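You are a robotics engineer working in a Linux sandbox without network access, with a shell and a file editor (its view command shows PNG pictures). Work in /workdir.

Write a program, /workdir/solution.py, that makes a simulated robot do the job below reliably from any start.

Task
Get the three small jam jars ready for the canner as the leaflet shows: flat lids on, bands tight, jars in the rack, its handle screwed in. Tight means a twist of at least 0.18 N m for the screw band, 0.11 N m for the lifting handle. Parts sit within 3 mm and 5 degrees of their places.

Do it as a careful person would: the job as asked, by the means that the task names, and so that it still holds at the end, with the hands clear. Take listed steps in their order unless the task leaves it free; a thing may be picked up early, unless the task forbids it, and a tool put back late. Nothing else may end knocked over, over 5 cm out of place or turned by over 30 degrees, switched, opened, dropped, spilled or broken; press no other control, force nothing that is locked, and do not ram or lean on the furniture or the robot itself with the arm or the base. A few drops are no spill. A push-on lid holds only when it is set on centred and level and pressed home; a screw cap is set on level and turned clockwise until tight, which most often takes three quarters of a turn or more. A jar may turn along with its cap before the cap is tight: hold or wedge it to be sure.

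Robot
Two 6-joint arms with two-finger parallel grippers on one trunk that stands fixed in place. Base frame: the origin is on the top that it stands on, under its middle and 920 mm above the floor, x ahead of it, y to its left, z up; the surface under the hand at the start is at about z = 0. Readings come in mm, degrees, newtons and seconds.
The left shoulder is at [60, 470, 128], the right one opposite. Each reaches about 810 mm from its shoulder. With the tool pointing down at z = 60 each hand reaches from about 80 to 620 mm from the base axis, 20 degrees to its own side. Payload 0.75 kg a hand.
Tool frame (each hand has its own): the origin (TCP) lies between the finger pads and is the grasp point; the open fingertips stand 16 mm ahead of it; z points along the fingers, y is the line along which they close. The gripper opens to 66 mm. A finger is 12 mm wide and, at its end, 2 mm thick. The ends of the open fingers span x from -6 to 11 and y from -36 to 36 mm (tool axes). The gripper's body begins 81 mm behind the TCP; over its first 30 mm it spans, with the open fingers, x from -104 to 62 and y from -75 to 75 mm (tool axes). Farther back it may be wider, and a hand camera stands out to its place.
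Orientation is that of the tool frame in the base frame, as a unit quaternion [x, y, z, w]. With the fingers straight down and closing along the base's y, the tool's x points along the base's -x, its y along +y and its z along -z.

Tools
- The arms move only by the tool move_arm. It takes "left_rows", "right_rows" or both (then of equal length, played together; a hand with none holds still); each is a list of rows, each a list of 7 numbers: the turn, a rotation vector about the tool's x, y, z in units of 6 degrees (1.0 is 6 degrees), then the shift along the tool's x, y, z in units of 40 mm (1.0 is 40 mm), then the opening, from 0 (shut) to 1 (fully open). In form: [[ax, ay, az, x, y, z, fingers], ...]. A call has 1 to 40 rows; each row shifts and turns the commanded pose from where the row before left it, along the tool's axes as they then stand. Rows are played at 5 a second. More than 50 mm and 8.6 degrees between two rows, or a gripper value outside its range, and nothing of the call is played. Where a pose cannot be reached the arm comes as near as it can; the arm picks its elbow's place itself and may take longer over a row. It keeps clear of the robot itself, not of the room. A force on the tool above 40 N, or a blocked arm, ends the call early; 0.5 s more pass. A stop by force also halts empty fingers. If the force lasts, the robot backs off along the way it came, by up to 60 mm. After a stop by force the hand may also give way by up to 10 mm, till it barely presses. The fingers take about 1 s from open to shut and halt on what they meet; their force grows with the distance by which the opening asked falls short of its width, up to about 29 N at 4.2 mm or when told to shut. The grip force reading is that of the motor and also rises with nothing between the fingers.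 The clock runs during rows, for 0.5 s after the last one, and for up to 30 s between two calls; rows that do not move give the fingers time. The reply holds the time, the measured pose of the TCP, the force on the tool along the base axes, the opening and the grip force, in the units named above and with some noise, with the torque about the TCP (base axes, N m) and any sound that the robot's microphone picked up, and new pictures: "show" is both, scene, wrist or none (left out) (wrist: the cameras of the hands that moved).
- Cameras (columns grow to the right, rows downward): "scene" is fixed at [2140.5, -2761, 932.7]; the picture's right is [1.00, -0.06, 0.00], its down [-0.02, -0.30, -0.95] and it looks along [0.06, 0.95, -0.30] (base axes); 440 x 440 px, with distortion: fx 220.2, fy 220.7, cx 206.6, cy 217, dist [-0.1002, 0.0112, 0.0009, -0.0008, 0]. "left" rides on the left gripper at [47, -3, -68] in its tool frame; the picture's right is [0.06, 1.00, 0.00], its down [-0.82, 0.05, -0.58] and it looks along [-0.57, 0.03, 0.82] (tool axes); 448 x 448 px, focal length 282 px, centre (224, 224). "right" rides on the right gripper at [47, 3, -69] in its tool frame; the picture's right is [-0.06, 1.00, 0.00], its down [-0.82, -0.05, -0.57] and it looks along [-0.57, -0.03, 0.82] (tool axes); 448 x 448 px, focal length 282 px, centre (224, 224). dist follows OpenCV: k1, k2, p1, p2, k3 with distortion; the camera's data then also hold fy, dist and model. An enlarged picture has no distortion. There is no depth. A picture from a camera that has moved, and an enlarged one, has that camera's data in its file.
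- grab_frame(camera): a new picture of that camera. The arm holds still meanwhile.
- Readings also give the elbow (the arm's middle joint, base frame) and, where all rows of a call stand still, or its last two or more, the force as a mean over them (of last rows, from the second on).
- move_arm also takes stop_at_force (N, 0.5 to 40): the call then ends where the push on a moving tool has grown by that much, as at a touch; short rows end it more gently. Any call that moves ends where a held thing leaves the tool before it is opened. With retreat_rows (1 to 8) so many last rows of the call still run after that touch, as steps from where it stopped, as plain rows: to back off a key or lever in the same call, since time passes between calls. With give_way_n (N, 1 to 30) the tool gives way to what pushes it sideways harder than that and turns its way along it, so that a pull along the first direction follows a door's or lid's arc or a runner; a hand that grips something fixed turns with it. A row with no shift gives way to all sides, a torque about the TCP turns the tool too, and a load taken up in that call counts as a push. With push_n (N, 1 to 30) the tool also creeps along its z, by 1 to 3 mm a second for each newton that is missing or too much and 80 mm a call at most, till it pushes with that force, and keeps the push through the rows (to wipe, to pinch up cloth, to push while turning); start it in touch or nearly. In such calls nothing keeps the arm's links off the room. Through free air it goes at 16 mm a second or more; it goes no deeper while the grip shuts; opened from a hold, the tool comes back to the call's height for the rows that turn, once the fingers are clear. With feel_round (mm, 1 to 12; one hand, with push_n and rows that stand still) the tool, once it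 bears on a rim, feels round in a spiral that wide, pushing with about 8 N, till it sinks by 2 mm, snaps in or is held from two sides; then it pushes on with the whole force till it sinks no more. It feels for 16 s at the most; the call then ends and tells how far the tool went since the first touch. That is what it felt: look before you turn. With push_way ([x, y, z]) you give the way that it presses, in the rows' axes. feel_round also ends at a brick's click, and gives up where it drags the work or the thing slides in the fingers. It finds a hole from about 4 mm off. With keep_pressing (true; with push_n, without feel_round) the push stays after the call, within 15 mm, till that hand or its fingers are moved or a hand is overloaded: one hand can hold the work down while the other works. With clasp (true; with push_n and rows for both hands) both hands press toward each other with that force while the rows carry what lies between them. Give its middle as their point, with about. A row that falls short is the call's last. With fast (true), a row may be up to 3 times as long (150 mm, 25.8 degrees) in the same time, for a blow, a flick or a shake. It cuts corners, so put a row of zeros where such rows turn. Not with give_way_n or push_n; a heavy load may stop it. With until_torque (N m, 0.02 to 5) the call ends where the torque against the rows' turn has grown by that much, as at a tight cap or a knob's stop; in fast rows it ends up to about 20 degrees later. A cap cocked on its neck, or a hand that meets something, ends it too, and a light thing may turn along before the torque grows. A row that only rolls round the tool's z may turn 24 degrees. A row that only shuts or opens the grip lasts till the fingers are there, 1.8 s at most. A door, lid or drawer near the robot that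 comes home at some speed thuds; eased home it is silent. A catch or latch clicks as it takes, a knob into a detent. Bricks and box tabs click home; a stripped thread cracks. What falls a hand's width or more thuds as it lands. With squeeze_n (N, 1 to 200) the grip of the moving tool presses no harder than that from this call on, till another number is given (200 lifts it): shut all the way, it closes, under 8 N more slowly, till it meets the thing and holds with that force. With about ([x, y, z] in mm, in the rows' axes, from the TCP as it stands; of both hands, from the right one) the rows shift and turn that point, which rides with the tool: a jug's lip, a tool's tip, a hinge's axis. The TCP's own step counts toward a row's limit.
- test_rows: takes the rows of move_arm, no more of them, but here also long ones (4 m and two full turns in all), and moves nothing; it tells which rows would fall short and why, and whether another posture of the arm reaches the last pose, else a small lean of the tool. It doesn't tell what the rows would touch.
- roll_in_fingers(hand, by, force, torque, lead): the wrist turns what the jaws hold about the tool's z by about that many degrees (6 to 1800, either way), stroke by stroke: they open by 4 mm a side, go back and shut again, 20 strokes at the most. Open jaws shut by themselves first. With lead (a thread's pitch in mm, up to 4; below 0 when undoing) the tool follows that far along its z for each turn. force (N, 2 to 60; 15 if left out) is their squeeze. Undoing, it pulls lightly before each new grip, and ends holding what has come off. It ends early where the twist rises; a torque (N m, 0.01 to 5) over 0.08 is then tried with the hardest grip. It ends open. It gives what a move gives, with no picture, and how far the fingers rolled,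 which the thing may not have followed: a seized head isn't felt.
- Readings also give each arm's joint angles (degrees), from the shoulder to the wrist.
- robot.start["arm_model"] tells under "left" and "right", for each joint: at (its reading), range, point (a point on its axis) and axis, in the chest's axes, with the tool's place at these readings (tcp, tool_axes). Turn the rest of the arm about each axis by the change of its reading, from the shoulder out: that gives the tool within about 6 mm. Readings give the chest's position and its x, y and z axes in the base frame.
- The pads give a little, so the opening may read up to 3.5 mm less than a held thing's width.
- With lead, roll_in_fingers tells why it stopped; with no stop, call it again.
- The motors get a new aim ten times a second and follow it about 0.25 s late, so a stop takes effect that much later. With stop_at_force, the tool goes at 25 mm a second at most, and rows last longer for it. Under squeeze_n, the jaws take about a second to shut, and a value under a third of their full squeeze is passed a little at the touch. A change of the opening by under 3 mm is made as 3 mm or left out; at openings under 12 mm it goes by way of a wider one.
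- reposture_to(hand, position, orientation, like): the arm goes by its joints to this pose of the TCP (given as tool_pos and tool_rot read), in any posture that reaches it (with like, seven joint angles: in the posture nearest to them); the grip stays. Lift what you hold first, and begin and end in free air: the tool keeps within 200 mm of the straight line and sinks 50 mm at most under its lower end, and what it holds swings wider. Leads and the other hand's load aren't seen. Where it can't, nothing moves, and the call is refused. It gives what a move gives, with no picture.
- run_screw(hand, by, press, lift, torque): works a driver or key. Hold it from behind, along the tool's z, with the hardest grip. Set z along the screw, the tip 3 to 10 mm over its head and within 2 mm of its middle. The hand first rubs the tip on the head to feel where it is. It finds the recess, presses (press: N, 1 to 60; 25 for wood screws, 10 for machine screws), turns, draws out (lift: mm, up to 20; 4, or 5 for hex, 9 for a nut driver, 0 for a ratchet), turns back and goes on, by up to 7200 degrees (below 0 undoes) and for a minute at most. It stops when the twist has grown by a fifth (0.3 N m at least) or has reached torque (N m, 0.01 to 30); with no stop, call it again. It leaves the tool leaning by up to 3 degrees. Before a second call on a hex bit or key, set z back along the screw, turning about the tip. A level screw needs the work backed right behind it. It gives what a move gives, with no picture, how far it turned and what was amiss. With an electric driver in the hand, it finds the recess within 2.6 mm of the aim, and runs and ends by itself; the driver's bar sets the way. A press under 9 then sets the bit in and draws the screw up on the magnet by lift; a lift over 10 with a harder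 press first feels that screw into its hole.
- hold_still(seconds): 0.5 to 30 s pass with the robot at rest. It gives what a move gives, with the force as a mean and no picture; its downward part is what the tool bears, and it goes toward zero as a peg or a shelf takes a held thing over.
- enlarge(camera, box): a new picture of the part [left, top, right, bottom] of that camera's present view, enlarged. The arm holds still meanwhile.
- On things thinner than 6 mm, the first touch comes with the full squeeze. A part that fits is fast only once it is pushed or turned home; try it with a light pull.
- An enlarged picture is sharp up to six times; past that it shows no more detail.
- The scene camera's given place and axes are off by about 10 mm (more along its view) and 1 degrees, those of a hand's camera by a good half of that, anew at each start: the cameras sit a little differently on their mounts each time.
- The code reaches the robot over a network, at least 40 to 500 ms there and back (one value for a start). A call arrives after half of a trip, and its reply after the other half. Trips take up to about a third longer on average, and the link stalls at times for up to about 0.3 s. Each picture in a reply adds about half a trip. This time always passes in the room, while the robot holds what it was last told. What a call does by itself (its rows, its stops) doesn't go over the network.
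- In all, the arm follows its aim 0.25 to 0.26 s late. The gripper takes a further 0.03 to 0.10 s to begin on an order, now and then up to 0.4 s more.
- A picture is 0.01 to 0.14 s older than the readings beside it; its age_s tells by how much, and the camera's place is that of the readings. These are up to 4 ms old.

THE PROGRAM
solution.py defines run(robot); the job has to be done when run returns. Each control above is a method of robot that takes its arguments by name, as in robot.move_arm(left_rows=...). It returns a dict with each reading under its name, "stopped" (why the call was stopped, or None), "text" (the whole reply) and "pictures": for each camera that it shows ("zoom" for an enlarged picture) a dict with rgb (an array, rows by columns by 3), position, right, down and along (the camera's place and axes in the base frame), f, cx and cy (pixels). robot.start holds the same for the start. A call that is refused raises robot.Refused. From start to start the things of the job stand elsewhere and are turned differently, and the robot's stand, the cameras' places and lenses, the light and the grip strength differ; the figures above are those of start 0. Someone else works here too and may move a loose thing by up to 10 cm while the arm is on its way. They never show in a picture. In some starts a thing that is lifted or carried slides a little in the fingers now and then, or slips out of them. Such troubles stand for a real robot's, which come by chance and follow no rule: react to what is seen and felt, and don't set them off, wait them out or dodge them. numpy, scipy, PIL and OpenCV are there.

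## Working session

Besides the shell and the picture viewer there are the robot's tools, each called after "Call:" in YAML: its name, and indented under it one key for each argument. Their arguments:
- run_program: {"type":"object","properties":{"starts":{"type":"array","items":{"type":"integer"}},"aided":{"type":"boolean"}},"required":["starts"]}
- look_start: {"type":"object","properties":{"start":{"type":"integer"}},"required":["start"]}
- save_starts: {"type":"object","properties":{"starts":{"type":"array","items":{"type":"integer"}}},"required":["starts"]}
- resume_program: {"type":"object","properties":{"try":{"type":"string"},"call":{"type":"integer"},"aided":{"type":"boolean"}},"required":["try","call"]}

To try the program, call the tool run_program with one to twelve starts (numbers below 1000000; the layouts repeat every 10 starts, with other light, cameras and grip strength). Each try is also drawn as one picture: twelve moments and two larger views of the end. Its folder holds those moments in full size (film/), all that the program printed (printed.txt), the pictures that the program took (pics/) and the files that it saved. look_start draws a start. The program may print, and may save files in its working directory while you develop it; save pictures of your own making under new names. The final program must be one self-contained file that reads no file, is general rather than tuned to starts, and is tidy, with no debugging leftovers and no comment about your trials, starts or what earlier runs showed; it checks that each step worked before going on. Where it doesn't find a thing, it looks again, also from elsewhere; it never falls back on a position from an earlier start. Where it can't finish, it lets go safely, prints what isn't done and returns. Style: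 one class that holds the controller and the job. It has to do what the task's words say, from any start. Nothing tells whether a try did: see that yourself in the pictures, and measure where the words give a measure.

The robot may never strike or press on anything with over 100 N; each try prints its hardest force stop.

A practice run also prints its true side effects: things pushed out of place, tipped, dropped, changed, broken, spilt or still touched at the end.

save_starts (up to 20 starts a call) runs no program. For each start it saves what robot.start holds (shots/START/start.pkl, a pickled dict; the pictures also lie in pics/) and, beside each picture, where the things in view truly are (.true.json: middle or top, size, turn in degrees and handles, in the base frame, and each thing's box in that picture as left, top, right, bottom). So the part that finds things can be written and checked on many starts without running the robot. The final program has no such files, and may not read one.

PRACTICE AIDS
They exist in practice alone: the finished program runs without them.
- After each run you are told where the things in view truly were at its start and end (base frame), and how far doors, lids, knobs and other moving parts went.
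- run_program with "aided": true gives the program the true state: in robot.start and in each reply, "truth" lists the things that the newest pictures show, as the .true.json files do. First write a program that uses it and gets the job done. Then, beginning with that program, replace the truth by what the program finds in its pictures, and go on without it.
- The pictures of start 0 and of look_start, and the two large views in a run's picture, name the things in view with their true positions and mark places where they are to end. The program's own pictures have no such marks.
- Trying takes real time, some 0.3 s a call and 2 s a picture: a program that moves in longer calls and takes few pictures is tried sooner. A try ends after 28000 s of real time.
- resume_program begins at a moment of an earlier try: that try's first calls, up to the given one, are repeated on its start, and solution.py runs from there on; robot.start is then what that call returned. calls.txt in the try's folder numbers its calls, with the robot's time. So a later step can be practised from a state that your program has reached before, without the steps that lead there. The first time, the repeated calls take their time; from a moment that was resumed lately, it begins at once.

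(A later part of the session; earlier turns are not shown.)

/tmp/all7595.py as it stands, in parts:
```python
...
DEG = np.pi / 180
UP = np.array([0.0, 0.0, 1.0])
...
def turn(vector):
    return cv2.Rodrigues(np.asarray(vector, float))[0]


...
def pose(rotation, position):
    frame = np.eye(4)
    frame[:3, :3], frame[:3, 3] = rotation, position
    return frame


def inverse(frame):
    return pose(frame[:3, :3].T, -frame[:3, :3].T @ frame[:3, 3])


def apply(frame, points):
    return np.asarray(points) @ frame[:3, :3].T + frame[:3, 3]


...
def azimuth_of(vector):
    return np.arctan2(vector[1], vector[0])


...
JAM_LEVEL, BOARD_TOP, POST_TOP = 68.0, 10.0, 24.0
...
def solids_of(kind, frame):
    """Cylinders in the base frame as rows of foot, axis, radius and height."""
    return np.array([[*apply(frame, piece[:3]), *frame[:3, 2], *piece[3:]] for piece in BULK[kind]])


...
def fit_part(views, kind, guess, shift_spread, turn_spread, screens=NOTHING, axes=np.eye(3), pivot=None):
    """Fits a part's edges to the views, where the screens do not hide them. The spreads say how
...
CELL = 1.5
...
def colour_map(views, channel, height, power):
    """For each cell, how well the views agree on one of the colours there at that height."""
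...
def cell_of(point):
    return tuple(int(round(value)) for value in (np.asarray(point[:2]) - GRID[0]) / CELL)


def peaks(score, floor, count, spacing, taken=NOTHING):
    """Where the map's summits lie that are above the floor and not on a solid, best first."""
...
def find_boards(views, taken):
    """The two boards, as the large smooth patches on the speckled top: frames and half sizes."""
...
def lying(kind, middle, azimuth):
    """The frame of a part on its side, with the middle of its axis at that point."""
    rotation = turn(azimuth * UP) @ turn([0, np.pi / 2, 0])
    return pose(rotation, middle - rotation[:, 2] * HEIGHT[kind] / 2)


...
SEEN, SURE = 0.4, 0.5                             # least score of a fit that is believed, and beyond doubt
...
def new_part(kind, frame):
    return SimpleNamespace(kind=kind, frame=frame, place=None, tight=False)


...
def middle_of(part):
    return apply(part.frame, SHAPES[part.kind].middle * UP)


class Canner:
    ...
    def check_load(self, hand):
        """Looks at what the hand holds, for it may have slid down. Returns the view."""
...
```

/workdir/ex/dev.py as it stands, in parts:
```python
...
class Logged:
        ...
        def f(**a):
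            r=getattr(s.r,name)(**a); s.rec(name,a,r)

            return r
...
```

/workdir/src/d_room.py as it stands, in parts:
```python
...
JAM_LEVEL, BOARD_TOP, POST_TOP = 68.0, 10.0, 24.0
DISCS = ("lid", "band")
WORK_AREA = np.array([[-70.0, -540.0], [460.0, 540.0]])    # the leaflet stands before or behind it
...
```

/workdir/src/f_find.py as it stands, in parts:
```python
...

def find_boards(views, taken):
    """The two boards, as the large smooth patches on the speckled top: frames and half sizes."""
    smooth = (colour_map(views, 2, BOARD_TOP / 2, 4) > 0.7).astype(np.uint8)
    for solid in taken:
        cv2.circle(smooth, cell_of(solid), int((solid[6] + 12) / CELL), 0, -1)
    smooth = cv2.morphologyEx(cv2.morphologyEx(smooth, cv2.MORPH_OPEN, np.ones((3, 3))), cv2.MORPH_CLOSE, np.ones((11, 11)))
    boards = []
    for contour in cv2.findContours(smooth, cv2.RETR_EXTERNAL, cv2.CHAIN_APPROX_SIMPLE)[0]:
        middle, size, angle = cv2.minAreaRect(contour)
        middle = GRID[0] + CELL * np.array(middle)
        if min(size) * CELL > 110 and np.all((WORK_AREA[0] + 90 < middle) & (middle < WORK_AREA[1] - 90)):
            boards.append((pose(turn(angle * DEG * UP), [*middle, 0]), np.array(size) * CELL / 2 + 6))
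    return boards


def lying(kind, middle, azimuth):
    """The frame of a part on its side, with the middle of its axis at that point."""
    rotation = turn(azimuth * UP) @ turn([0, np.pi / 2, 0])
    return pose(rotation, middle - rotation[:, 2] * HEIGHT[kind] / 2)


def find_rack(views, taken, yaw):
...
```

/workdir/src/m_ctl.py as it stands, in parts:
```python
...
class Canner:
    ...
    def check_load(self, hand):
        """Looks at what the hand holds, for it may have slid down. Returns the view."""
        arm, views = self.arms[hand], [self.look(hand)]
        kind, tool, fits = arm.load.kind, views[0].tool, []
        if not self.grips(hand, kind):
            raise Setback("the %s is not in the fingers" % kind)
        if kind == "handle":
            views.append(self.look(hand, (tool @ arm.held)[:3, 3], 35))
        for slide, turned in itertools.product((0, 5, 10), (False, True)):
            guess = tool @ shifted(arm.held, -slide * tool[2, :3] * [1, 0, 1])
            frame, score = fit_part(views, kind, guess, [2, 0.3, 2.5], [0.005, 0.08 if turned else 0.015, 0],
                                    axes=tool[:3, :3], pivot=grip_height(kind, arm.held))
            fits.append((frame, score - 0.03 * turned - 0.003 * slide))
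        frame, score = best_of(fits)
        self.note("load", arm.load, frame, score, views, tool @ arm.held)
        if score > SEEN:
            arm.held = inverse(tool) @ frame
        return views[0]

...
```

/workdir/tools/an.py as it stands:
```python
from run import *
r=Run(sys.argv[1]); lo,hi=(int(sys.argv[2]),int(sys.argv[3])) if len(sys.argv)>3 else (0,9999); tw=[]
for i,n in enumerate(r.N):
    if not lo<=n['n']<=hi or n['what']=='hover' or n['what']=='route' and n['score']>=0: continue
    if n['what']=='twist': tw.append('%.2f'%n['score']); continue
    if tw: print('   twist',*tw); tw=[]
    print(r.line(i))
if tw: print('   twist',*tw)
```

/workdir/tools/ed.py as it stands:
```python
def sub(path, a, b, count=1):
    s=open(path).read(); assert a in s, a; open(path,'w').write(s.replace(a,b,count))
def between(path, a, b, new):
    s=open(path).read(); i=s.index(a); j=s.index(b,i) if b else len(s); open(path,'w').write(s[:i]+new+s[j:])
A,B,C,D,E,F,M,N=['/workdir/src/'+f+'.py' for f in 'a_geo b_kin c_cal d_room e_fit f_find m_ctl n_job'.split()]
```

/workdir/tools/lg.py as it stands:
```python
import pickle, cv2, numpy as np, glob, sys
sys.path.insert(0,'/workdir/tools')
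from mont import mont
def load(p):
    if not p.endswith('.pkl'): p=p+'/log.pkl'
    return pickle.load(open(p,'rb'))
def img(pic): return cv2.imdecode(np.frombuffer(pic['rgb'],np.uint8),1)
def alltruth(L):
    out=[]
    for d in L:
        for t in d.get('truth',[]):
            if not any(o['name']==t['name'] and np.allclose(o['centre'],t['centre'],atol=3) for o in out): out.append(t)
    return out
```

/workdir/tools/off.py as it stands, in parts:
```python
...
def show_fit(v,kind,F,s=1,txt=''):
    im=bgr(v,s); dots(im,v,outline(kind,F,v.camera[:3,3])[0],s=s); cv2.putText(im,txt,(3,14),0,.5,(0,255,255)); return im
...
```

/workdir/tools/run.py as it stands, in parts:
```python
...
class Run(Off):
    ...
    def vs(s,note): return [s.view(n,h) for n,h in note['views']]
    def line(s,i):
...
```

```bash
cd /workdir/tools && cat > sm.py <<'EOF'
# summary of notes over runs
from run import *
S={}
for a in sys.argv[1:]:
    r=Run(a); prev=None; tag=a[-2:]
    for n in r.N:
        w,k=n['what'],n['kind']
        if w=='down':
            d=(n['frame']-n['extra'])[:3,3]; S.setdefault(('down lat',k),[]).append((-np.linalg.norm(d[:2]),tag,n['n'])); S.setdefault(('down z',k),[]).append((-d[2],tag,n['n']))
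            if prev and n['n']-prev<25: S.setdefault(('retry',k),[]).append((0,tag,n['n']))
            prev=n['n']
        if w in('load','confirm','locate'): S.setdefault((w,k),[]).append((n['score'],tag,n['n']))
        if w=='load' and n['score']>SEEN:
            S.setdefault(('slid',k),[]).append((-np.linalg.norm((n['frame']-n['extra'])[:3,3]),tag,n['n']))
        if w=='route': S.setdefault((w,''),[]).append((n['score'],tag,n['n']))
for key in sorted(S):
    v=sorted(S[key]); print(*key,len(v),'med %.2f |'%abs(np.median([x[0] for x in v])),*['%.2f(%s:%d)'%(abs(x[0]),x[1],x[2]) for x in v[:5]])
EOF
OMP_NUM_THREADS=1 python3 sm.py 026_start7{0..9}; OMP_NUM_THREADS=1 python3 an.py 026_start74 820 945
```

```text
confirm band 38 med 0.71 | 0.53(71:581) 0.53(71:445) 0.61(76:587) 0.61(77:864) 0.61(73:537)
confirm closed jar 92 med 0.73 | 0.64(71:609) 0.65(74:1067) 0.65(71:480) 0.65(77:1032) 0.65(70:821)
confirm handle 62 med 0.64 | 0.42(70:1092) 0.45(72:1116) 0.50(72:1070) 0.50(70:1056) 0.55(72:1199)
confirm jar 36 med 0.65 | 0.30(76:46) 0.45(76:152) 0.51(76:192) 0.52(79:26) 0.52(72:172)
confirm lid 42 med 0.73 | 0.60(76:340) 0.60(70:375) 0.61(76:489) 0.62(77:323) 0.63(76:534)
down lat band 28 med 0.57 | 1.10(73:648) 1.09(79:964) 0.96(71:814) 0.89(72:483) 0.86(77:1017)
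down lat closed jar 28 med 0.56 | 1.41(72:943) 1.18(71:549) 1.00(79:816) 0.95(72:803) 0.87(72:572)
down lat handle 16 med 1.05 | 3.11(72:1163) 2.87(72:1141) 2.65(72:1149) 1.83(72:1174) 1.56(72:1089)
down lat jar 32 med 0.84 | 1.61(73:45) 1.58(77:50) 1.22(75:46) 1.13(79:83) 1.11(78:95)
down lat lid 31 med 0.43 | 1.20(72:436) 1.10(73:196) 1.00(70:497) 0.98(71:414) 0.90(79:388)
down z band 28 med 0.40 | 0.60(70:804) 0.43(71:814) 0.28(72:483) 0.27(71:464) 0.26(71:594)
down z closed jar 28 med 0.03 | 0.46(78:739) 0.45(78:869) 0.43(71:549) 0.28(73:950) 0.24(72:572)
down z handle 16 med 0.18 | 6.09(72:1149) 5.57(72:1174) 5.43(72:1163) 4.41(79:1105) 3.88(72:1141)
down z jar 32 med 0.11 | 0.74(79:180) 0.64(77:50) 0.64(77:246) 0.49(71:106) 0.43(77:96)
down z lid 31 med 4.18 | 6.28(77:491) 5.76(73:196) 5.70(78:185) 5.53(71:323) 5.45(79:230)
load band 56 med 0.71 | 0.58(79:723) 0.60(77:1010) 0.62(77:1013) 0.63(71:809) 0.64(71:812)
load closed jar 84 med 0.73 | 0.65(71:671) 0.66(77:965) 0.67(77:1071) 0.67(77:1090) 0.68(70:878)
load handle 28 med 0.63 | 0.38(72:1128) 0.39(72:1168) 0.39(72:1133) 0.41(72:1146) 0.43(72:1154)
load jar 62 med 0.66 | 0.44(76:162) 0.51(71:101) 0.53(73:41) 0.55(76:203) 0.55(71:104)
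load lid 62 med 0.67 | 0.47(77:481) 0.49(73:378) 0.52(73:333) 0.54(73:336) 0.56(79:431)
locate band 188 med 0.65 | 0.12(72:45) 0.13(74:474) 0.15(74:482) 0.16(72:37) 0.45(74:930)
locate handle 128 med 0.28 | 0.22(74:434) 0.22(74:897) 0.22(72:314) 0.23(73:741) 0.23(76:1124)
locate jar 146 med 0.64 | 0.17(74:130) 0.19(74:106) 0.19(74:122) 0.20(74:90) 0.20(76:130)
locate lid 165 med 0.66 | 0.11(74:506) 0.11(74:514) 0.11(74:522) 0.11(74:530) 0.11(74:490)
locate rack 107 med 0.68 | 0.54(78:122) 0.55(74:1198) 0.55(77:1400) 0.55(71:1211) 0.57(79:1241)
retry handle 5 med 0.00 | 0.00(72:1149) 0.00(72:1163) 0.00(72:1174) 0.00(72:1181) 0.00(79:1111)
route  2031 med 31.95 | 3.91(77:1147) 0.01(74:1042) 0.06(76:292) 0.07(76:300) 0.07(78:1016)
slid band 56 med 0.37 | 2.85(75:565) 2.10(73:863) 1.91(71:453) 1.69(71:590) 1.40(72:715)
slid closed jar 84 med 0.26 | 2.34(75:715) 1.85(70:982) 1.58(71:544) 1.49(75:980) 1.36(77:1071)
slid handle 25 med 1.19 | 7.96(72:1179) 4.97(77:1153) 3.39(78:912) 2.70(72:1146) 2.65(77:1259)
slid jar 62 med 0.35 | 9.28(78:41) 4.81(76:162) 4.21(76:203) 3.91(79:37) 1.64(75:87)
slid lid 62 med 0.63 | 2.49(79:431) 1.64(72:431) 1.60(79:382) 1.59(70:496) 1.38(71:318)
   twist 0.32 0.37 0.32 0.37 0.31 0.32 0.40 0.33
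288[837] load closed jar 0.72 [310. -70.1 181.5] t1.1 err[ 0. 0.3 -0. ]/t1 d[-0.3 -0.3 -0.4]
290[840] load closed jar 0.70 [313.8 -67.8 100. ] t0.5 err[-0.1 -0.4 -0.5]/t0 d[-0.1 -0. -0.2]
291[841] down closed jar 0.00 [314. -68.5 74. ] t0.2 d[ 0.1 -0. 0. ]
294[853] locate band 0.67 [313.6 -68.2 74.4] t0.3 err[-0.3 0.3 0.9]/t0 d[-0.3 0.3 -2.7]
295[853] setback 0.00 <run_path>.Setback: no band is to be seen
297[871] stock 0.00
301[881] locate rack 0.66 [265.9 -68.4 0.7] t0.1 err[-0.9 -0.3 0.3]/t0 d[-0.4 -0.7 1. ]
304[889] locate handle 0.25 [263.4 -63.8 33. ] t0.1 err[ 33.3 -146.7 22.5]/t0 d[-2.6 4.6 6.3]
307[897] locate handle 0.22 [260.7 -60.7 23.2] t0.6 err[ 30.3 -143.2 12.7]/t0 d[-5.2 7.7 -3.5]
310[905] locate band 0.70 [313.4 -68.2 74.2] t0.2 err[-0.4 0.3 0.7]/t0 d[-0.9 0.2 0.3]
313[913] locate band 0.71 [241.9 -25.3 74.1] t0.2 err[-0.3 0.7 0.6]/t0 d[-0.1 1.4 -3.5]
316[921] locate lid 0.65 [ 242. -109.7 83.2] t0.3 err[-0.5 0.2 1.4]/t0 d[0.1 0.1 0.4]
319[930] locate band 0.45 [ 186. -455.7 1.4] t3.1 err[-0.5 0.5 0.9]/t0 d[-1. -0.1 1. ]
322[938] locate lid 0.55 [ 241.9 -110. 83.3] t0.9 err[-0.7 -0. 1.5]/t0 d[-0.1 -0.3 0.1]
324[942] confirm band 0.74 [ 186.2 -456.3 -0.7] t3.1 err[-0.3 -0.1 -1.2]/t0 d[ 0.2 -0.6 -2.1]
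```

```bash
cd /workdir/tools && cat > /tmp/b.py <<'EOF'
import sys; sys.path.insert(0,'/workdir/tools')
from run import *
R=pickle.load(open('/tmp/boards.pkl','rb')); ims=[]
for a,m,b,p,T,G,body in R:
    if a[-2:] in('56','57','61','62','71','76'):
        im=cv2.cvtColor((m*255).astype(np.uint8),cv2.COLOR_GRAY2BGR)
        for f,h in b: cv2.polylines(im,[np.array([cell_of(apply(f,[*(h*s),0])) for s in((1,1),(1,-1),(-1,-1),(-1,1))])],True,(0,0,255))
        ims.append(cv2.resize(im,None,fx=.6,fy=.6,interpolation=cv2.INTER_AREA))
cv2.imwrite('/workdir/v/a.png',np.hstack(ims))
EOF
python3 /tmp/b.py; cp ../v/a.png ../v/b.png; python3 - <<'EOF'
import sys; sys.path.insert(0,'/workdir/tools')
from run import *
r=Run('026_start72'); ims=[]
for i,n in enumerate(r.N):
    if 1066<n['n']<1190 and n['what'] in('load','down','confirm','locate','hover'): print(r.line(i))
    if n['what']=='load' and n['n'] in(1128,1146): ims+=[show_fit(v,'handle',n['frame']) for v in r.vs(n)]
cv2.imwrite('/workdir/v/a.png',np.hstack([cv2.resize(i,(400,400)) for i in ims]))
EOF
```

```text
350[1070] confirm handle 0.50 [350. -56.2 5.6] t85.0 err[ 0.3 0.3 -0.8]/t85 d[ 0.1 0.3 -1.3]
352[1085] load handle 0.55 [267.4 -25.2 21.5] t90.2 err[0.2 0.7 0.3]/t90 d[-0.3 0.8 -0. ]
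353[1089] down handle 0.00 [268.3 -24.5 14.5] t90.0 d[-1.1 1.1 -1.2]
357[1102] locate handle 0.54 [269.5 -29.1 10.7] t87.0 err[ 1.4 -0.6 2.1]/t85 d[ 1.1 -4.7 -3.8]
361[1112] locate rack 0.71 [146. -29. -0.6] t0.1 err[-0.5 -0.3 -1. ]/t0 d[-0.7 -0.4 -1. ]
363[1116] confirm handle 0.45 [269.2 -28.6 10.6] t87.0 err[ 1.1 -0.1 2. ]/t85 d[-0.3 0.5 -0.1]
365[1128] load handle 0.38 [129. -38. 104.8] t8.9 err[-7.8 -1.5 1.6]/t3 d[-16.5 -9.5 3.7]
366[1128] hover rack 0.69 [146.1 -28.4 -0.8] t0.1 err[-0.4 0.3 -1.2]/t0 d[ 0.1 0.6 -0.2]
367[1133] load handle 0.39 [144.6 -29.9 37.2] t0.9 err[1.4 2.8 1.7]/t3 d[ 0.8 -1.6 3. ]
368[1141] down handle 0.00 [144.4 -31.4 31.8] t0.6 d[-1.6 -2.4 3.9]
369[1146] load handle 0.41 [143.7 -29.3 36.5] t0.9 err[0.1 2. 0. ]/t2 d[-0.8 -1.3 2.2]
370[1149] down handle 0.00 [143.8 -30.5 34. ] t0.6 d[-2.2 -1.4 6.1]
371[1154] load handle 0.43 [144.4 -29. 35. ] t0.5 err[-1.6 0.9 0.5]/t2 d[-1. -1.2 -0.4]
372[1163] down handle 0.00 [143.7 -31.1 33.3] t0.6 d[-2.3 -2.1 5.4]
373[1168] load handle 0.39 [147.7 -26.8 35.8] t1.0 err[-1.8 0.4 -0.7]/t2 d[ 2.4 0.2 -0.2]
374[1174] down handle 0.00 [144.6 -30.2 33.5] t0.7 d[-1.4 -1.2 5.6]
375[1179] load handle 0.43 [152.3 -26.2 34.5] t3.5 err[ 0.1 1.2 -0.1]/t4 d[7.7 1.9 0. ]
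376[1181] down handle 0.00 [146.6 -28.1 28.1] t0.3 d[0.6 0.9 0.3]
```

View /workdir/v/b.png

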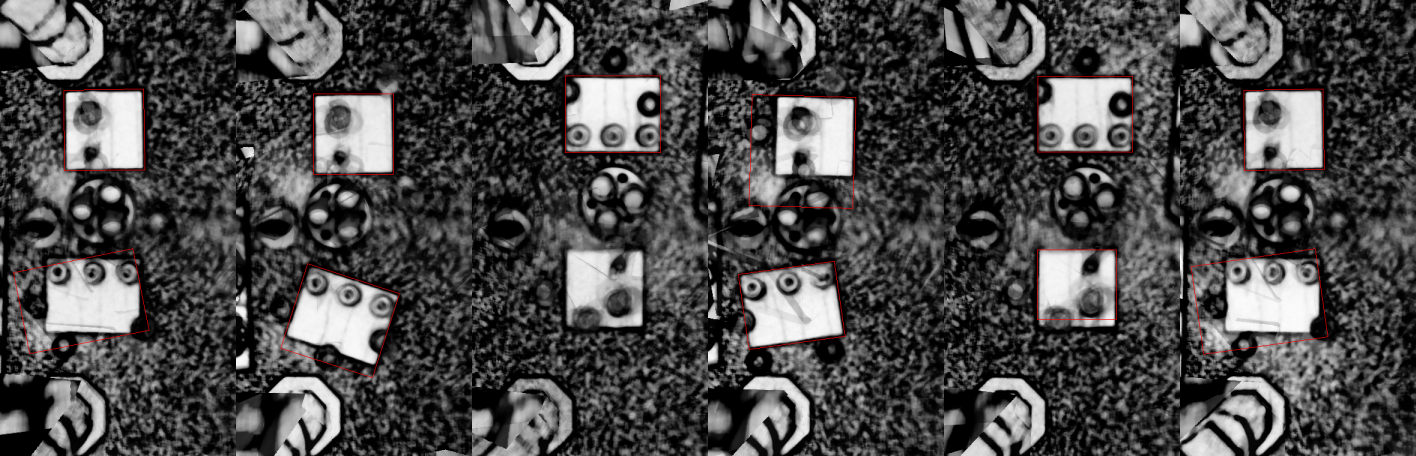

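View /workdir/v/a.png

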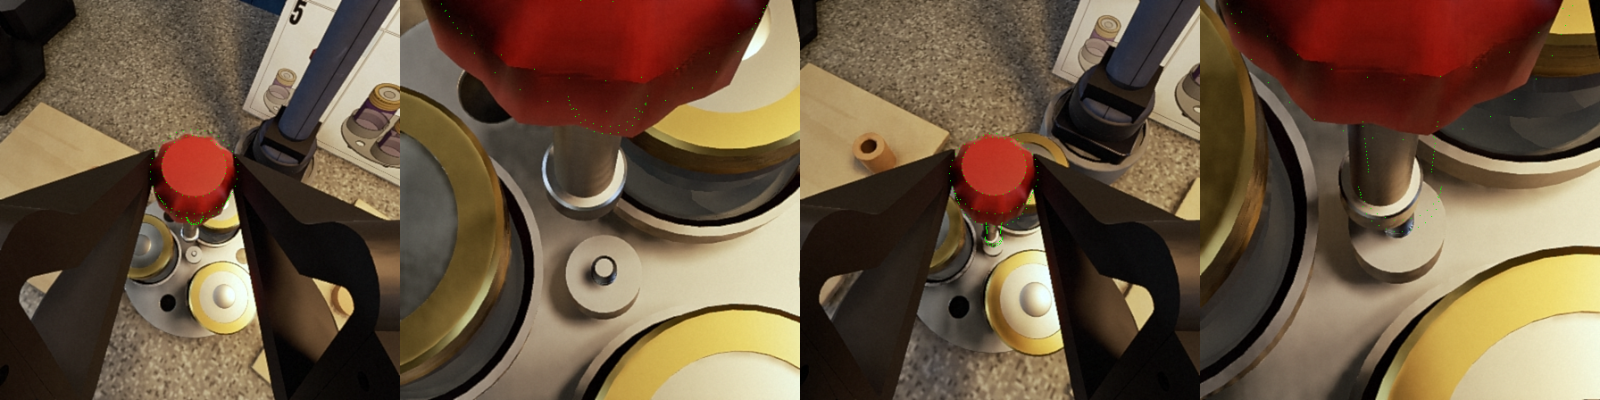

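```bash
cd /workdir/tools && python3 - <<'EOF'
from ed import *
between(F,'def find_boards(','def lying(','''def find_boards(views, taken):
    """The two boards, as smooth patches of their size on the speckled top: frames and half sizes."""
    smooth, boards = colour_map(views, 2, BOARD_TOP / 2, 4).astype(np.float32), []
    for solid in taken:
        cv2.circle(smooth, cell_of(solid), int(solid[6] / CELL), 0, -1)
    y, x = CELL * np.mgrid[-110:111, -110:111]

    def match(half, angle):
        inward = -np.max(np.abs(np.dstack([x, y, 0 * x]) @ turn(angle * UP))[..., :2] - half, 2)
        rim = np.tanh(inward / 2 - 2) * np.exp(-np.abs(inward - 4) / 12)
        fit = cv2.filter2D(smooth, -1, (rim / rim.clip(0).sum()).astype(np.float32), borderType=cv2.BORDER_CONSTANT)
        return fit.max(), pose(turn(angle * UP), peaks(fit, -1, 1, 0)[0]), half

    for half in BOARDS:
        rough = max(np.arange(0, 180, 3) * DEG, key=lambda angle: match(half, angle)[0])
        boards.append(max((match(half, rough + step * DEG) for step in range(-2, 3)), key=lambda fit: fit[0])[1:])
        cv2.circle(smooth, cell_of(boards[-1][0][:3, 3]), int(max(half) / CELL), 0, -1)
    return boards


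''')
sub(D,'DISCS = ("lid", "band")','BOARDS = np.array([[120.0, 95.0], [100.0, 100.0]])    # half sizes\nDISCS = ("lid", "band")')
sub(M,'''            frame, score = fit_part(views, kind, guess, [2, 0.3, 2.5], [0.005, 0.08 if turned else 0.015, 0],
''','''            frame, score = fit_part(views, kind, guess, [2, 0.3, 2.5], [rocks, 0.08 if turned else 0.015, rocks],
''')
sub(M,'''        for slide, turned in itertools''','''        rocks = 0.025 if kind == "handle" else 0.004    # on the knob's ribs
        for slide, turned in itertools''')
EOF
cat > /tmp/b.py <<'EOF'
import sys; sys.path.insert(0,'/workdir/tools')
from run import *
import off,time
R=pickle.load(open('/tmp/boards.pkl','rb'))
for a,m,b,p,T,G,body in R:
    off.colour_map=lambda *x:m.copy(); t0=time.time()
    B=find_boards(None,np.vstack([body,solids_of('rack',p[0][1])])); o=[]
    for (f,h),name in zip(B,('band board','jam board')):
        t=[t for t in T if t['name']==name][0]; f=G@f
        o.append('%s %.0f'%((f[:2,3]-t['centre'][:2]).round(),(azimuth_of(f[:3,0])/DEG-t['turn']+45)%90-45 if 'turn' in t else 99))
    print(a[-2:],*o,end='; ')
print(time.time()-t0,t.keys())
EOF
OMP_NUM_THREADS=1 python3 /tmp/b.py; cat > ld.py <<'EOF'
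from run import *
ims=[]
for a in sys.argv[2:]:
    r=Run(a); c=r.c; o=[]
    for i,n in enumerate(r.N):
        if n['what']=='load' and n['kind']==sys.argv[1]:
            vs=r.vs(n); h=vs[0].hand; arm=c.arms[h]; arm.load=new_part(n['kind'],n['extra']); arm.held=inverse(vs[0].tool)@n['extra']
            it=iter(vs); c.look=lambda *x: next(it); c.grips=lambda *x:True; res=[]; c.note=lambda *x: res.append(x); c.check_load(h)
            F,s=res[0][2:4]; o.append('%.2f>%.2f(%.1f)'%(n['score'],s,np.linalg.norm((F-n['frame'])[:2,3])))
            if len(ims)<8 and (s<.5 or a[-2:]=='79'): ims.append(cv2.resize(show_fit(vs[-1],n['kind'],F,txt=str(n['n'])),(380,380)))
    print(a[-2:],*o)
ims+=[ims[0]*0]*8; cv2.imwrite('/workdir/v/a.png',np.vstack([np.hstack(ims[:4]),np.hstack(ims[4:8])]))
EOF
OMP_NUM_THREADS=1 python3 ld.py handle 026_start7{9,2,0,1,3,4,5,7,8}
```

```text
50 [-1. -1.] 99 [1. 2.] 99; 51 [1. 1.] 99 [ 1. -1.] 99; 53 [-0.  0.] 99 [-0. -2.] 99; 54 [ 0. -0.] 99 [ 1. -2.] 99; 55 [1. 0.] 99 [ 1. -2.] 99; 56 [ 0. -1.] 99 [-0.  1.] 99; 57 [ 1. -1.] 99 [0. 2.] 99; 58 [-0.  1.] 99 [0. 0.] 99; 59 [1. 1.] 99 [-0. -1.] 99; 60 [-0. -0.] 99 [1. 2.] 99; 61 [ 0. -0.] 99 [-1. -2.] 99; 62 [-1. -1.] 99 [-1.  1.] 99; 63 [-1. -0.] 99 [ 1. -3.] 99; 64 [ 0. -0.] 99 [ 1. -3.] 99; 65 [1. 0.] 99 [ 1. -1.] 99; 66 [-1. -0.] 99 [0. 2.] 99; 67 [-0. -0.] 99 [-1.  2.] 99; 68 [ 1. -1.] 99 [ 0. -1.] 99; 69 [1. 1.] 99 [ 0. -1.] 99; 70 [-0. -0.] 99 [1. 2.] 99; 71 [ 0. -1.] 99 [ 1. -2.] 99; 72 [-1. -3.] 99 [ 0. -1.] 99; 73 [-0. -1.] 99 [ 1. -2.] 99; 74 [0. 1.] 99 [ 0. -1.] 99; 75 [ 2. -1.] 99 [ 1. -2.] 99; 76 [-0.  0.] 99 [1. 2.] 99; 77 [-0. -0.] 99 [1. 1.] 99; 78 [1. 0.] 99 [-0.  0.] 99; 79 [-1.  1.] 99 [-1. -2.] 99; 2.5844550132751465 dict_keys(['name', 'centre', 'size', 'yaw', 'tilt', 'foot_top_z'])
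79 0.74>0.75(0.0) 0.72>0.73(0.0) 0.76>0.76(0.0)
72 0.55>0.62(0.3) 0.38>0.61(15.8) 0.39>0.55(6.4) 0.41>0.59(4.3) 0.43>0.50(2.8) 0.39>0.47(2.8) 0.43>0.50(8.3)
70 0.60>0.62(0.0) 0.66>0.66(0.0)
71 0.66>0.66(0.0) 0.63>0.63(0.0) 0.63>0.59(2.9)
73 0.58>0.60(0.0) 0.57>0.59(0.0)
74 0.63>0.64(0.0) 0.65>0.66(0.0)
75 0.66>0.70(0.0) 0.60>0.60(0.0)
77 0.71>0.73(0.0) 0.50>0.48(1.5) 0.71>0.72(0.0) 0.70>0.70(0.0)
78 0.72>0.71(0.4) 0.67>0.67(0.0) 0.63>0.63(0.5)
```

View /workdir/v/a.png

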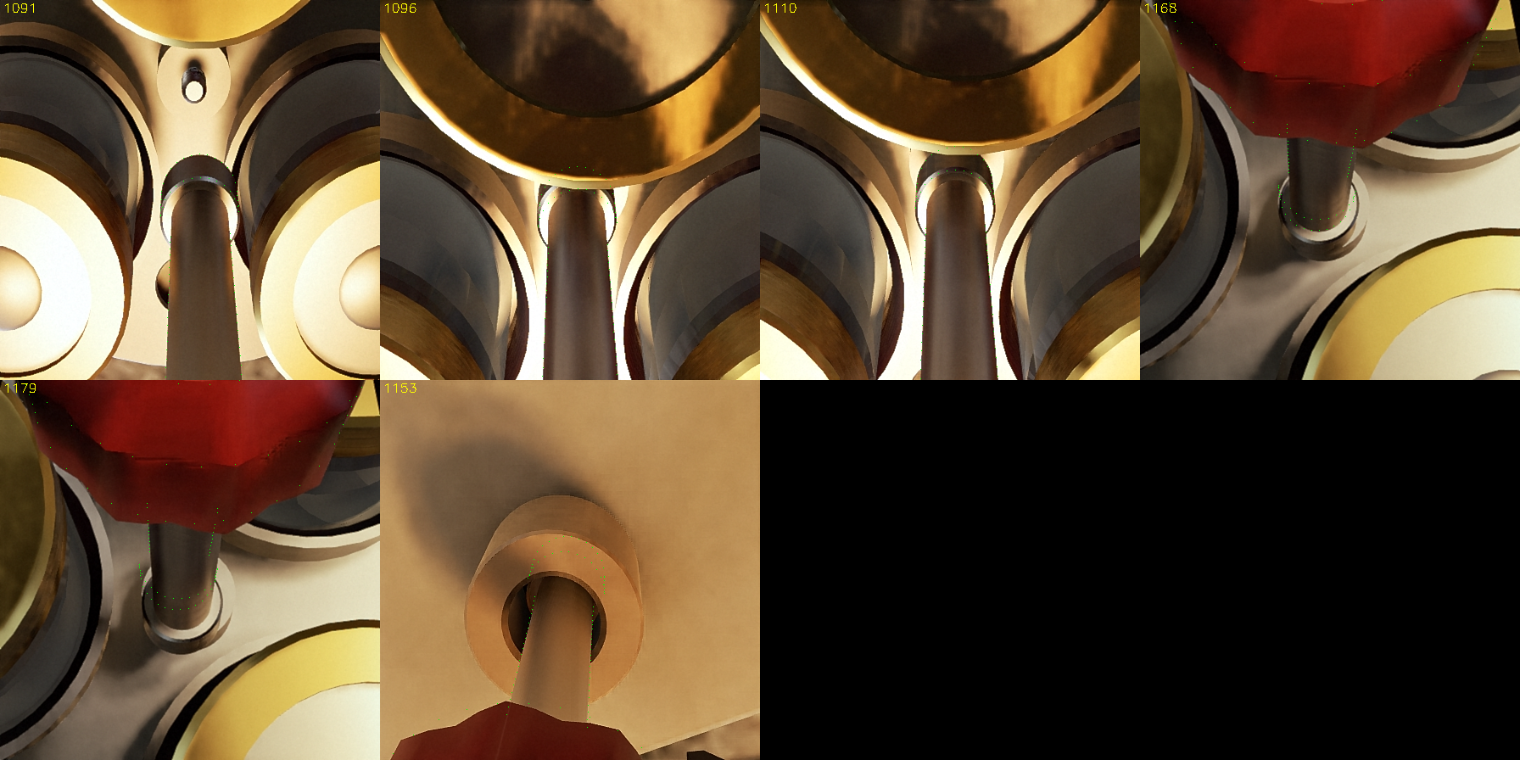

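```bash
cd /workdir/tools && OMP_NUM_THREADS=1 python3 - <<'EOF'
from run import *
r=Run('026_start74')
for i,n in enumerate(r.N):
    if n['what']=='locate' and (60<n['n']<145 or 465<n['n']<560) or n['what']=='confirm' and 465<n['n']<560: print(r.line(i)[:95])
    if n['what']=='stock':
        print('stock',n['n'],[(k,middle_of(new_part(k,F)).round().astype(int).tolist()) for k,F,p in n['parts'] if p is None][1:])
        print('   found',[(k,round(float(s),2),middle_of(new_part(k,F)).round().astype(int).tolist()) for s,k,F in sorted(n['extra'],key=lambda x:-x[0]) if .3<s<.52])
EOF
```

```text
stock 11 [('lid', [319, -235, 27]), ('lid', [237, -255, 27]), ('band', [216, -346, 19]), ('band', [187, -456, 10]), ('band', [309, -386, 19]), ('lid', [154, -274, 28]), ('jar', [247, 182, 59]), ('jar', [61, 87, 53]), ('handle', [231, 83, 122]), ('jar', [256, 280, 58])]
   found [('jar', 0.5, [256, 280, 58]), ('lid', 0.5, [245, 183, 80]), ('lid', 0.49, [255, 278, 78]), ('lid', 0.47, [184, -453, 12]), ('band', 0.43, [315, -67, 0]), ('band', 0.43, [247, 182, 75]), ('lid', 0.42, [296, -18, 6]), ('band', 0.42, [59, 92, 78]), ('band', 0.42, [243, -27, 3]), ('band', 0.42, [242, -110, 0]), ('band', 0.41, [255, 278, 78]), ('lid', 0.41, [296, -119, 5]), ('lid', 0.41, [306, -383, 21]), ('lid', 0.41, [61, 93, 88]), ('band', 0.39, [55, 64, 31]), ('lid', 0.39, [207, -69, 7]), ('lid', 0.39, [59, 60, 34]), ('lid', 0.38, [242, -27, 14]), ('lid', 0.38, [211, -348, 23]), ('lid', 0.37, [315, -71, 13]), ('handle', 0.35, [239, 46, 68]), ('handle', 0.34, [252, 1, 12]), ('lid', 0.34, [241, -114, 13]), ('band', 0.33, [10, 78, 84]), ('band', 0.31, [301, -93, 31])]
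stock 56 [('lid', [319, -235, 28]), ('lid', [237, -255, 28]), ('band', [309, -386, 19]), ('band', [216, -346, 20]), ('lid', [154, -274, 28]), ('band', [187, -456, 9]), ('jar', [61, 87, 54]), ('jar', [257, 166, 59]), ('handle', [231, 83, 122]), ('jar', [255, 275, 56])]
   found [('lid', 0.48, [255, 278, 79]), ('lid', 0.47, [258, 167, 78]), ('band', 0.46, [60, 91, 76]), ('band', 0.46, [240, -32, 11]), ('band', 0.45, [257, 166, 75]), ('band', 0.44, [315, -67, 0]), ('lid', 0.43, [296, -18, 7]), ('band', 0.43, [50, 65, 32]), ('lid', 0.42, [64, 93, 88]), ('lid', 0.42, [241, -28, 15]), ('lid', 0.42, [296, -120, 6]), ('lid', 0.41, [208, -69, 6]), ('band', 0.4, [242, -110, 1]), ('lid', 0.4, [314, -70, 14]), ('handle', 0.39, [270, 10, 12]), ('lid', 0.39, [42, 65, 28]), ('lid', 0.39, [239, -111, 15]), ('lid', 0.39, [308, -391, 22]), ('band', 0.38, [257, 278, 78]), ('lid', 0.36, [213, -350, 19]), ('band', 0.34, [218, -76, 91]), ('handle', 0.34, [247, 131, 102]), ('handle', 0.34, [247, 54, 68]), ('band', 0.32, [152, -275, 16])]
16[66] locate rack 0.70 [265.9 -68.6 0.5] t0.1 err[-0.9 0.5 0.1]/t0 d[-0.3 -0.2 1.3]
19[74] locate handle 0.23 [267.3 -66.1 28.4] t0.4 err[ 37. -148.8 17.9]/t0 d[1.4 2.5 1.9]
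22[82] locate handle 0.24 [268.6 -74.5 27. ] t0.2 err[ 38.8 -157.2 16.5]/t0 d[ 2.7 -5.9 0.5]
25[90] locate jar 0.20 [308.8 -69.1 0.4] t0.2 err[ 53.8 -234.7 -9.6]/t0 d[-5.1 -0.4 -8. ]
28[98] locate jar 0.21 [306.5 -69.5 3.9] t0.3 err[ 51.5 -235. -6.1]/t0 d[-7.4 -0.9 -4.5]
31[106] locate jar 0.19 [242.8 -35.8 6.4] t14.0 err[ -18.7 -195.2 -4.8]/t0 d[ 0.9 -8.8 -2.1]
34[114] locate jar 0.21 [236.7 -29.1 3. ] t0.2 err[ -18.3 -195.2 -7. ]/t0 d[-5.2 -2.1 -5.5]
37[122] locate jar 0.19 [ 245.3 -118.5 9. ] t13.4 err[ -17. -280.5 -2. ]/t0 d[ 3.4 -8.4 0.5]
40[130] locate jar 0.17 [ 240.4 -107.2 5. ] t0.1 err[ -14. -273.3 -5. ]/t0 d[-1.4 2.9 -3.6]
44[140] locate jar 0.60 [257.3 166. 9.5] t0.2 err[ 0.5 0.2 -0.5]/t0 d[0.1 0.2 0.6]
stock 416 [('lid', [241, -27, 86]), ('lid', [184, -195, 4]), ('lid', [314, -69, 86]), ('lid', [189, -453, 11]), ('band', [309, -386, 20]), ('band', [216, -346, 20]), ('lid', [186, -473, 1]), ('handle', [231, 83, 122]), ('lid', [242, -111, 77])]
   found [('band', 0.44, [242, -111, 75]), ('lid', 0.43, [312, -384, 29]), ('band', 0.42, [313, -75, 18]), ('lid', 0.4, [295, -120, 9]), ('lid', 0.38, [212, -345, 18]), ('jar', 0.38, [241, -27, 64]), ('band', 0.38, [246, -28, 81]), ('jar', 0.37, [308, -81, 29]), ('lid', 0.36, [296, -18, 7]), ('band', 0.36, [82, -268, -3]), ('handle', 0.34, [242, 53, 71]), ('lid', 0.34, [207, -69, 7]), ('band', 0.31, [183, -200, -1])]
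153[466] locate jar 0.62 [ 241.6 -110.4 8.2] t0.2 err[0.1 0.4 0.2]/t0 d[-0.3 -0.4 0.1]
156[474] locate band 0.13 [ 88.3 -263.5 -14.3] t0.1 err[-128. 81.2 -24.8]/t0 d[ 6.9 3.5 -1.2]
159[482] locate band 0.15 [ 86.5 -265.4 -10.4] t0.1 err[-129.8 79.3 -20.9]/t0 d[5.1 1.6 2.7]
162[490] locate lid 0.11 [ 327.1 -235.5 20. ] t0.1 err[144.6 -38.9 20.2]/t0 d[-0.8 -0.4 -3.9]
165[498] locate lid 0.13 [ 329.8 -237.7 18.2] t39.8 err[146.7 -39.8 17.9]/t0 d[ 1.9 -2.6 -5.7]
168[506] locate lid 0.11 [ 143.2 -278.1 3.2] t0.1 err[-38.9 -82.9 3.4]/t0 d[-4.7 1.7 5. ]
171[514] locate lid 0.11 [ 146.1 -276.6 -6.4] t0.1 err[-36.1 -81.4 -6.2]/t0 d[-1.8 3.2 -4.6]
174[522] locate lid 0.11 [ 238.2 -258.5 6.9] t37.8 err[ 57. -61.9 6.6]/t0 d[-2.1 -4.6 1.5]
177[530] locate lid 0.11 [ 240.4 -251.9 1.4] t20.8 err[ 58.5 -55.3 1.5]/t0 d[ 0.2 2. -3.9]
180[538] locate lid 0.64 [ 183.2 -196. 1.1] t0.5 err[ 0.4 -0.5 1.3]/t0 d[-0.4 -0.6 0.5]
183[546] locate jar 0.54 [ 241.7 -110.9 9.3] t0.2 err[0.2 0.2 1.3]/t0 d[ 0.1 -0.4 1.1]
185[550] confirm lid 0.86 [ 183.3 -196.1 0.2] t0.5 err[ 0.4 -0.6 0.4]/t0 d[ 0. -0.1 -0.8]
stock 871 [('lid', [242, -110, 86]), ('band', [187, -456, 10]), ('band', [314, -68, 84]), ('band', [243, -26, 84]), ('handle', [231, 83, 122])]
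   found [('lid', 0.5, [184, -452, 13]), ('lid', 0.49, [242, -25, 83]), ('jar', 0.49, [244, -24, 67]), ('lid', 0.48, [313, -69, 84]), ('jar', 0.45, [242, -111, 64]), ('lid', 0.43, [295, -120, 7]), ('lid', 0.39, [215, 23, 4]), ('lid', 0.39, [296, -17, 7]), ('band', 0.38, [240, -113, 81]), ('lid', 0.37, [207, -69, 8]), ('band', 0.35, [215, -65, 84]), ('handle', 0.34, [252, 46, 70]), ('band', 0.34, [83, -269, -3]), ('band', 0.33, [89, 236, -3]), ('band', 0.32, [257, -85, 25])]
stock 967 [('band', [243, -361, 20]), ('lid', [242, -110, 86]), ('band', [242, -26, 84]), ('band', [314, -68, 84]), ('handle', [231, 83, 122])]
   found [('jar', 0.52, [315, -67, 68]), ('jar', 0.48, [242, -25, 68]), ('lid', 0.47, [243, -25, 82]), ('lid', 0.45, [314, -68, 83]), ('handle', 0.42, [223, 55, 142]), ('lid', 0.41, [296, -17, 6]), ('lid', 0.41, [207, -68, 5]), ('jar', 0.39, [244, -100, 58]), ('band', 0.38, [296, -16, 24]), ('band', 0.38, [-47, 157, 81]), ('lid', 0.38, [295, -121, 10]), ('band', 0.38, [240, -114, 83]), ('handle', 0.37, [264, 33, 41]), ('band', 0.37, [107, -340, -1]), ('lid', 0.35, [248, -360, 24]), ('band', 0.35, [88, 236, -5]), ('handle', 0.34, [241, 121, 96]), ('lid', 0.34, [259, 18, 27]), ('band', 0.34, [265, 16, 15]), ('band', 0.34, [83, -269, -3]), ('lid', 0.32, [152, -273, 8]), ('lid', 0.32, [234, 76, 27]), ('lid', 0.31, [258, -75, 24]), ('band', 0.3, [258, -85, 26])]
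```

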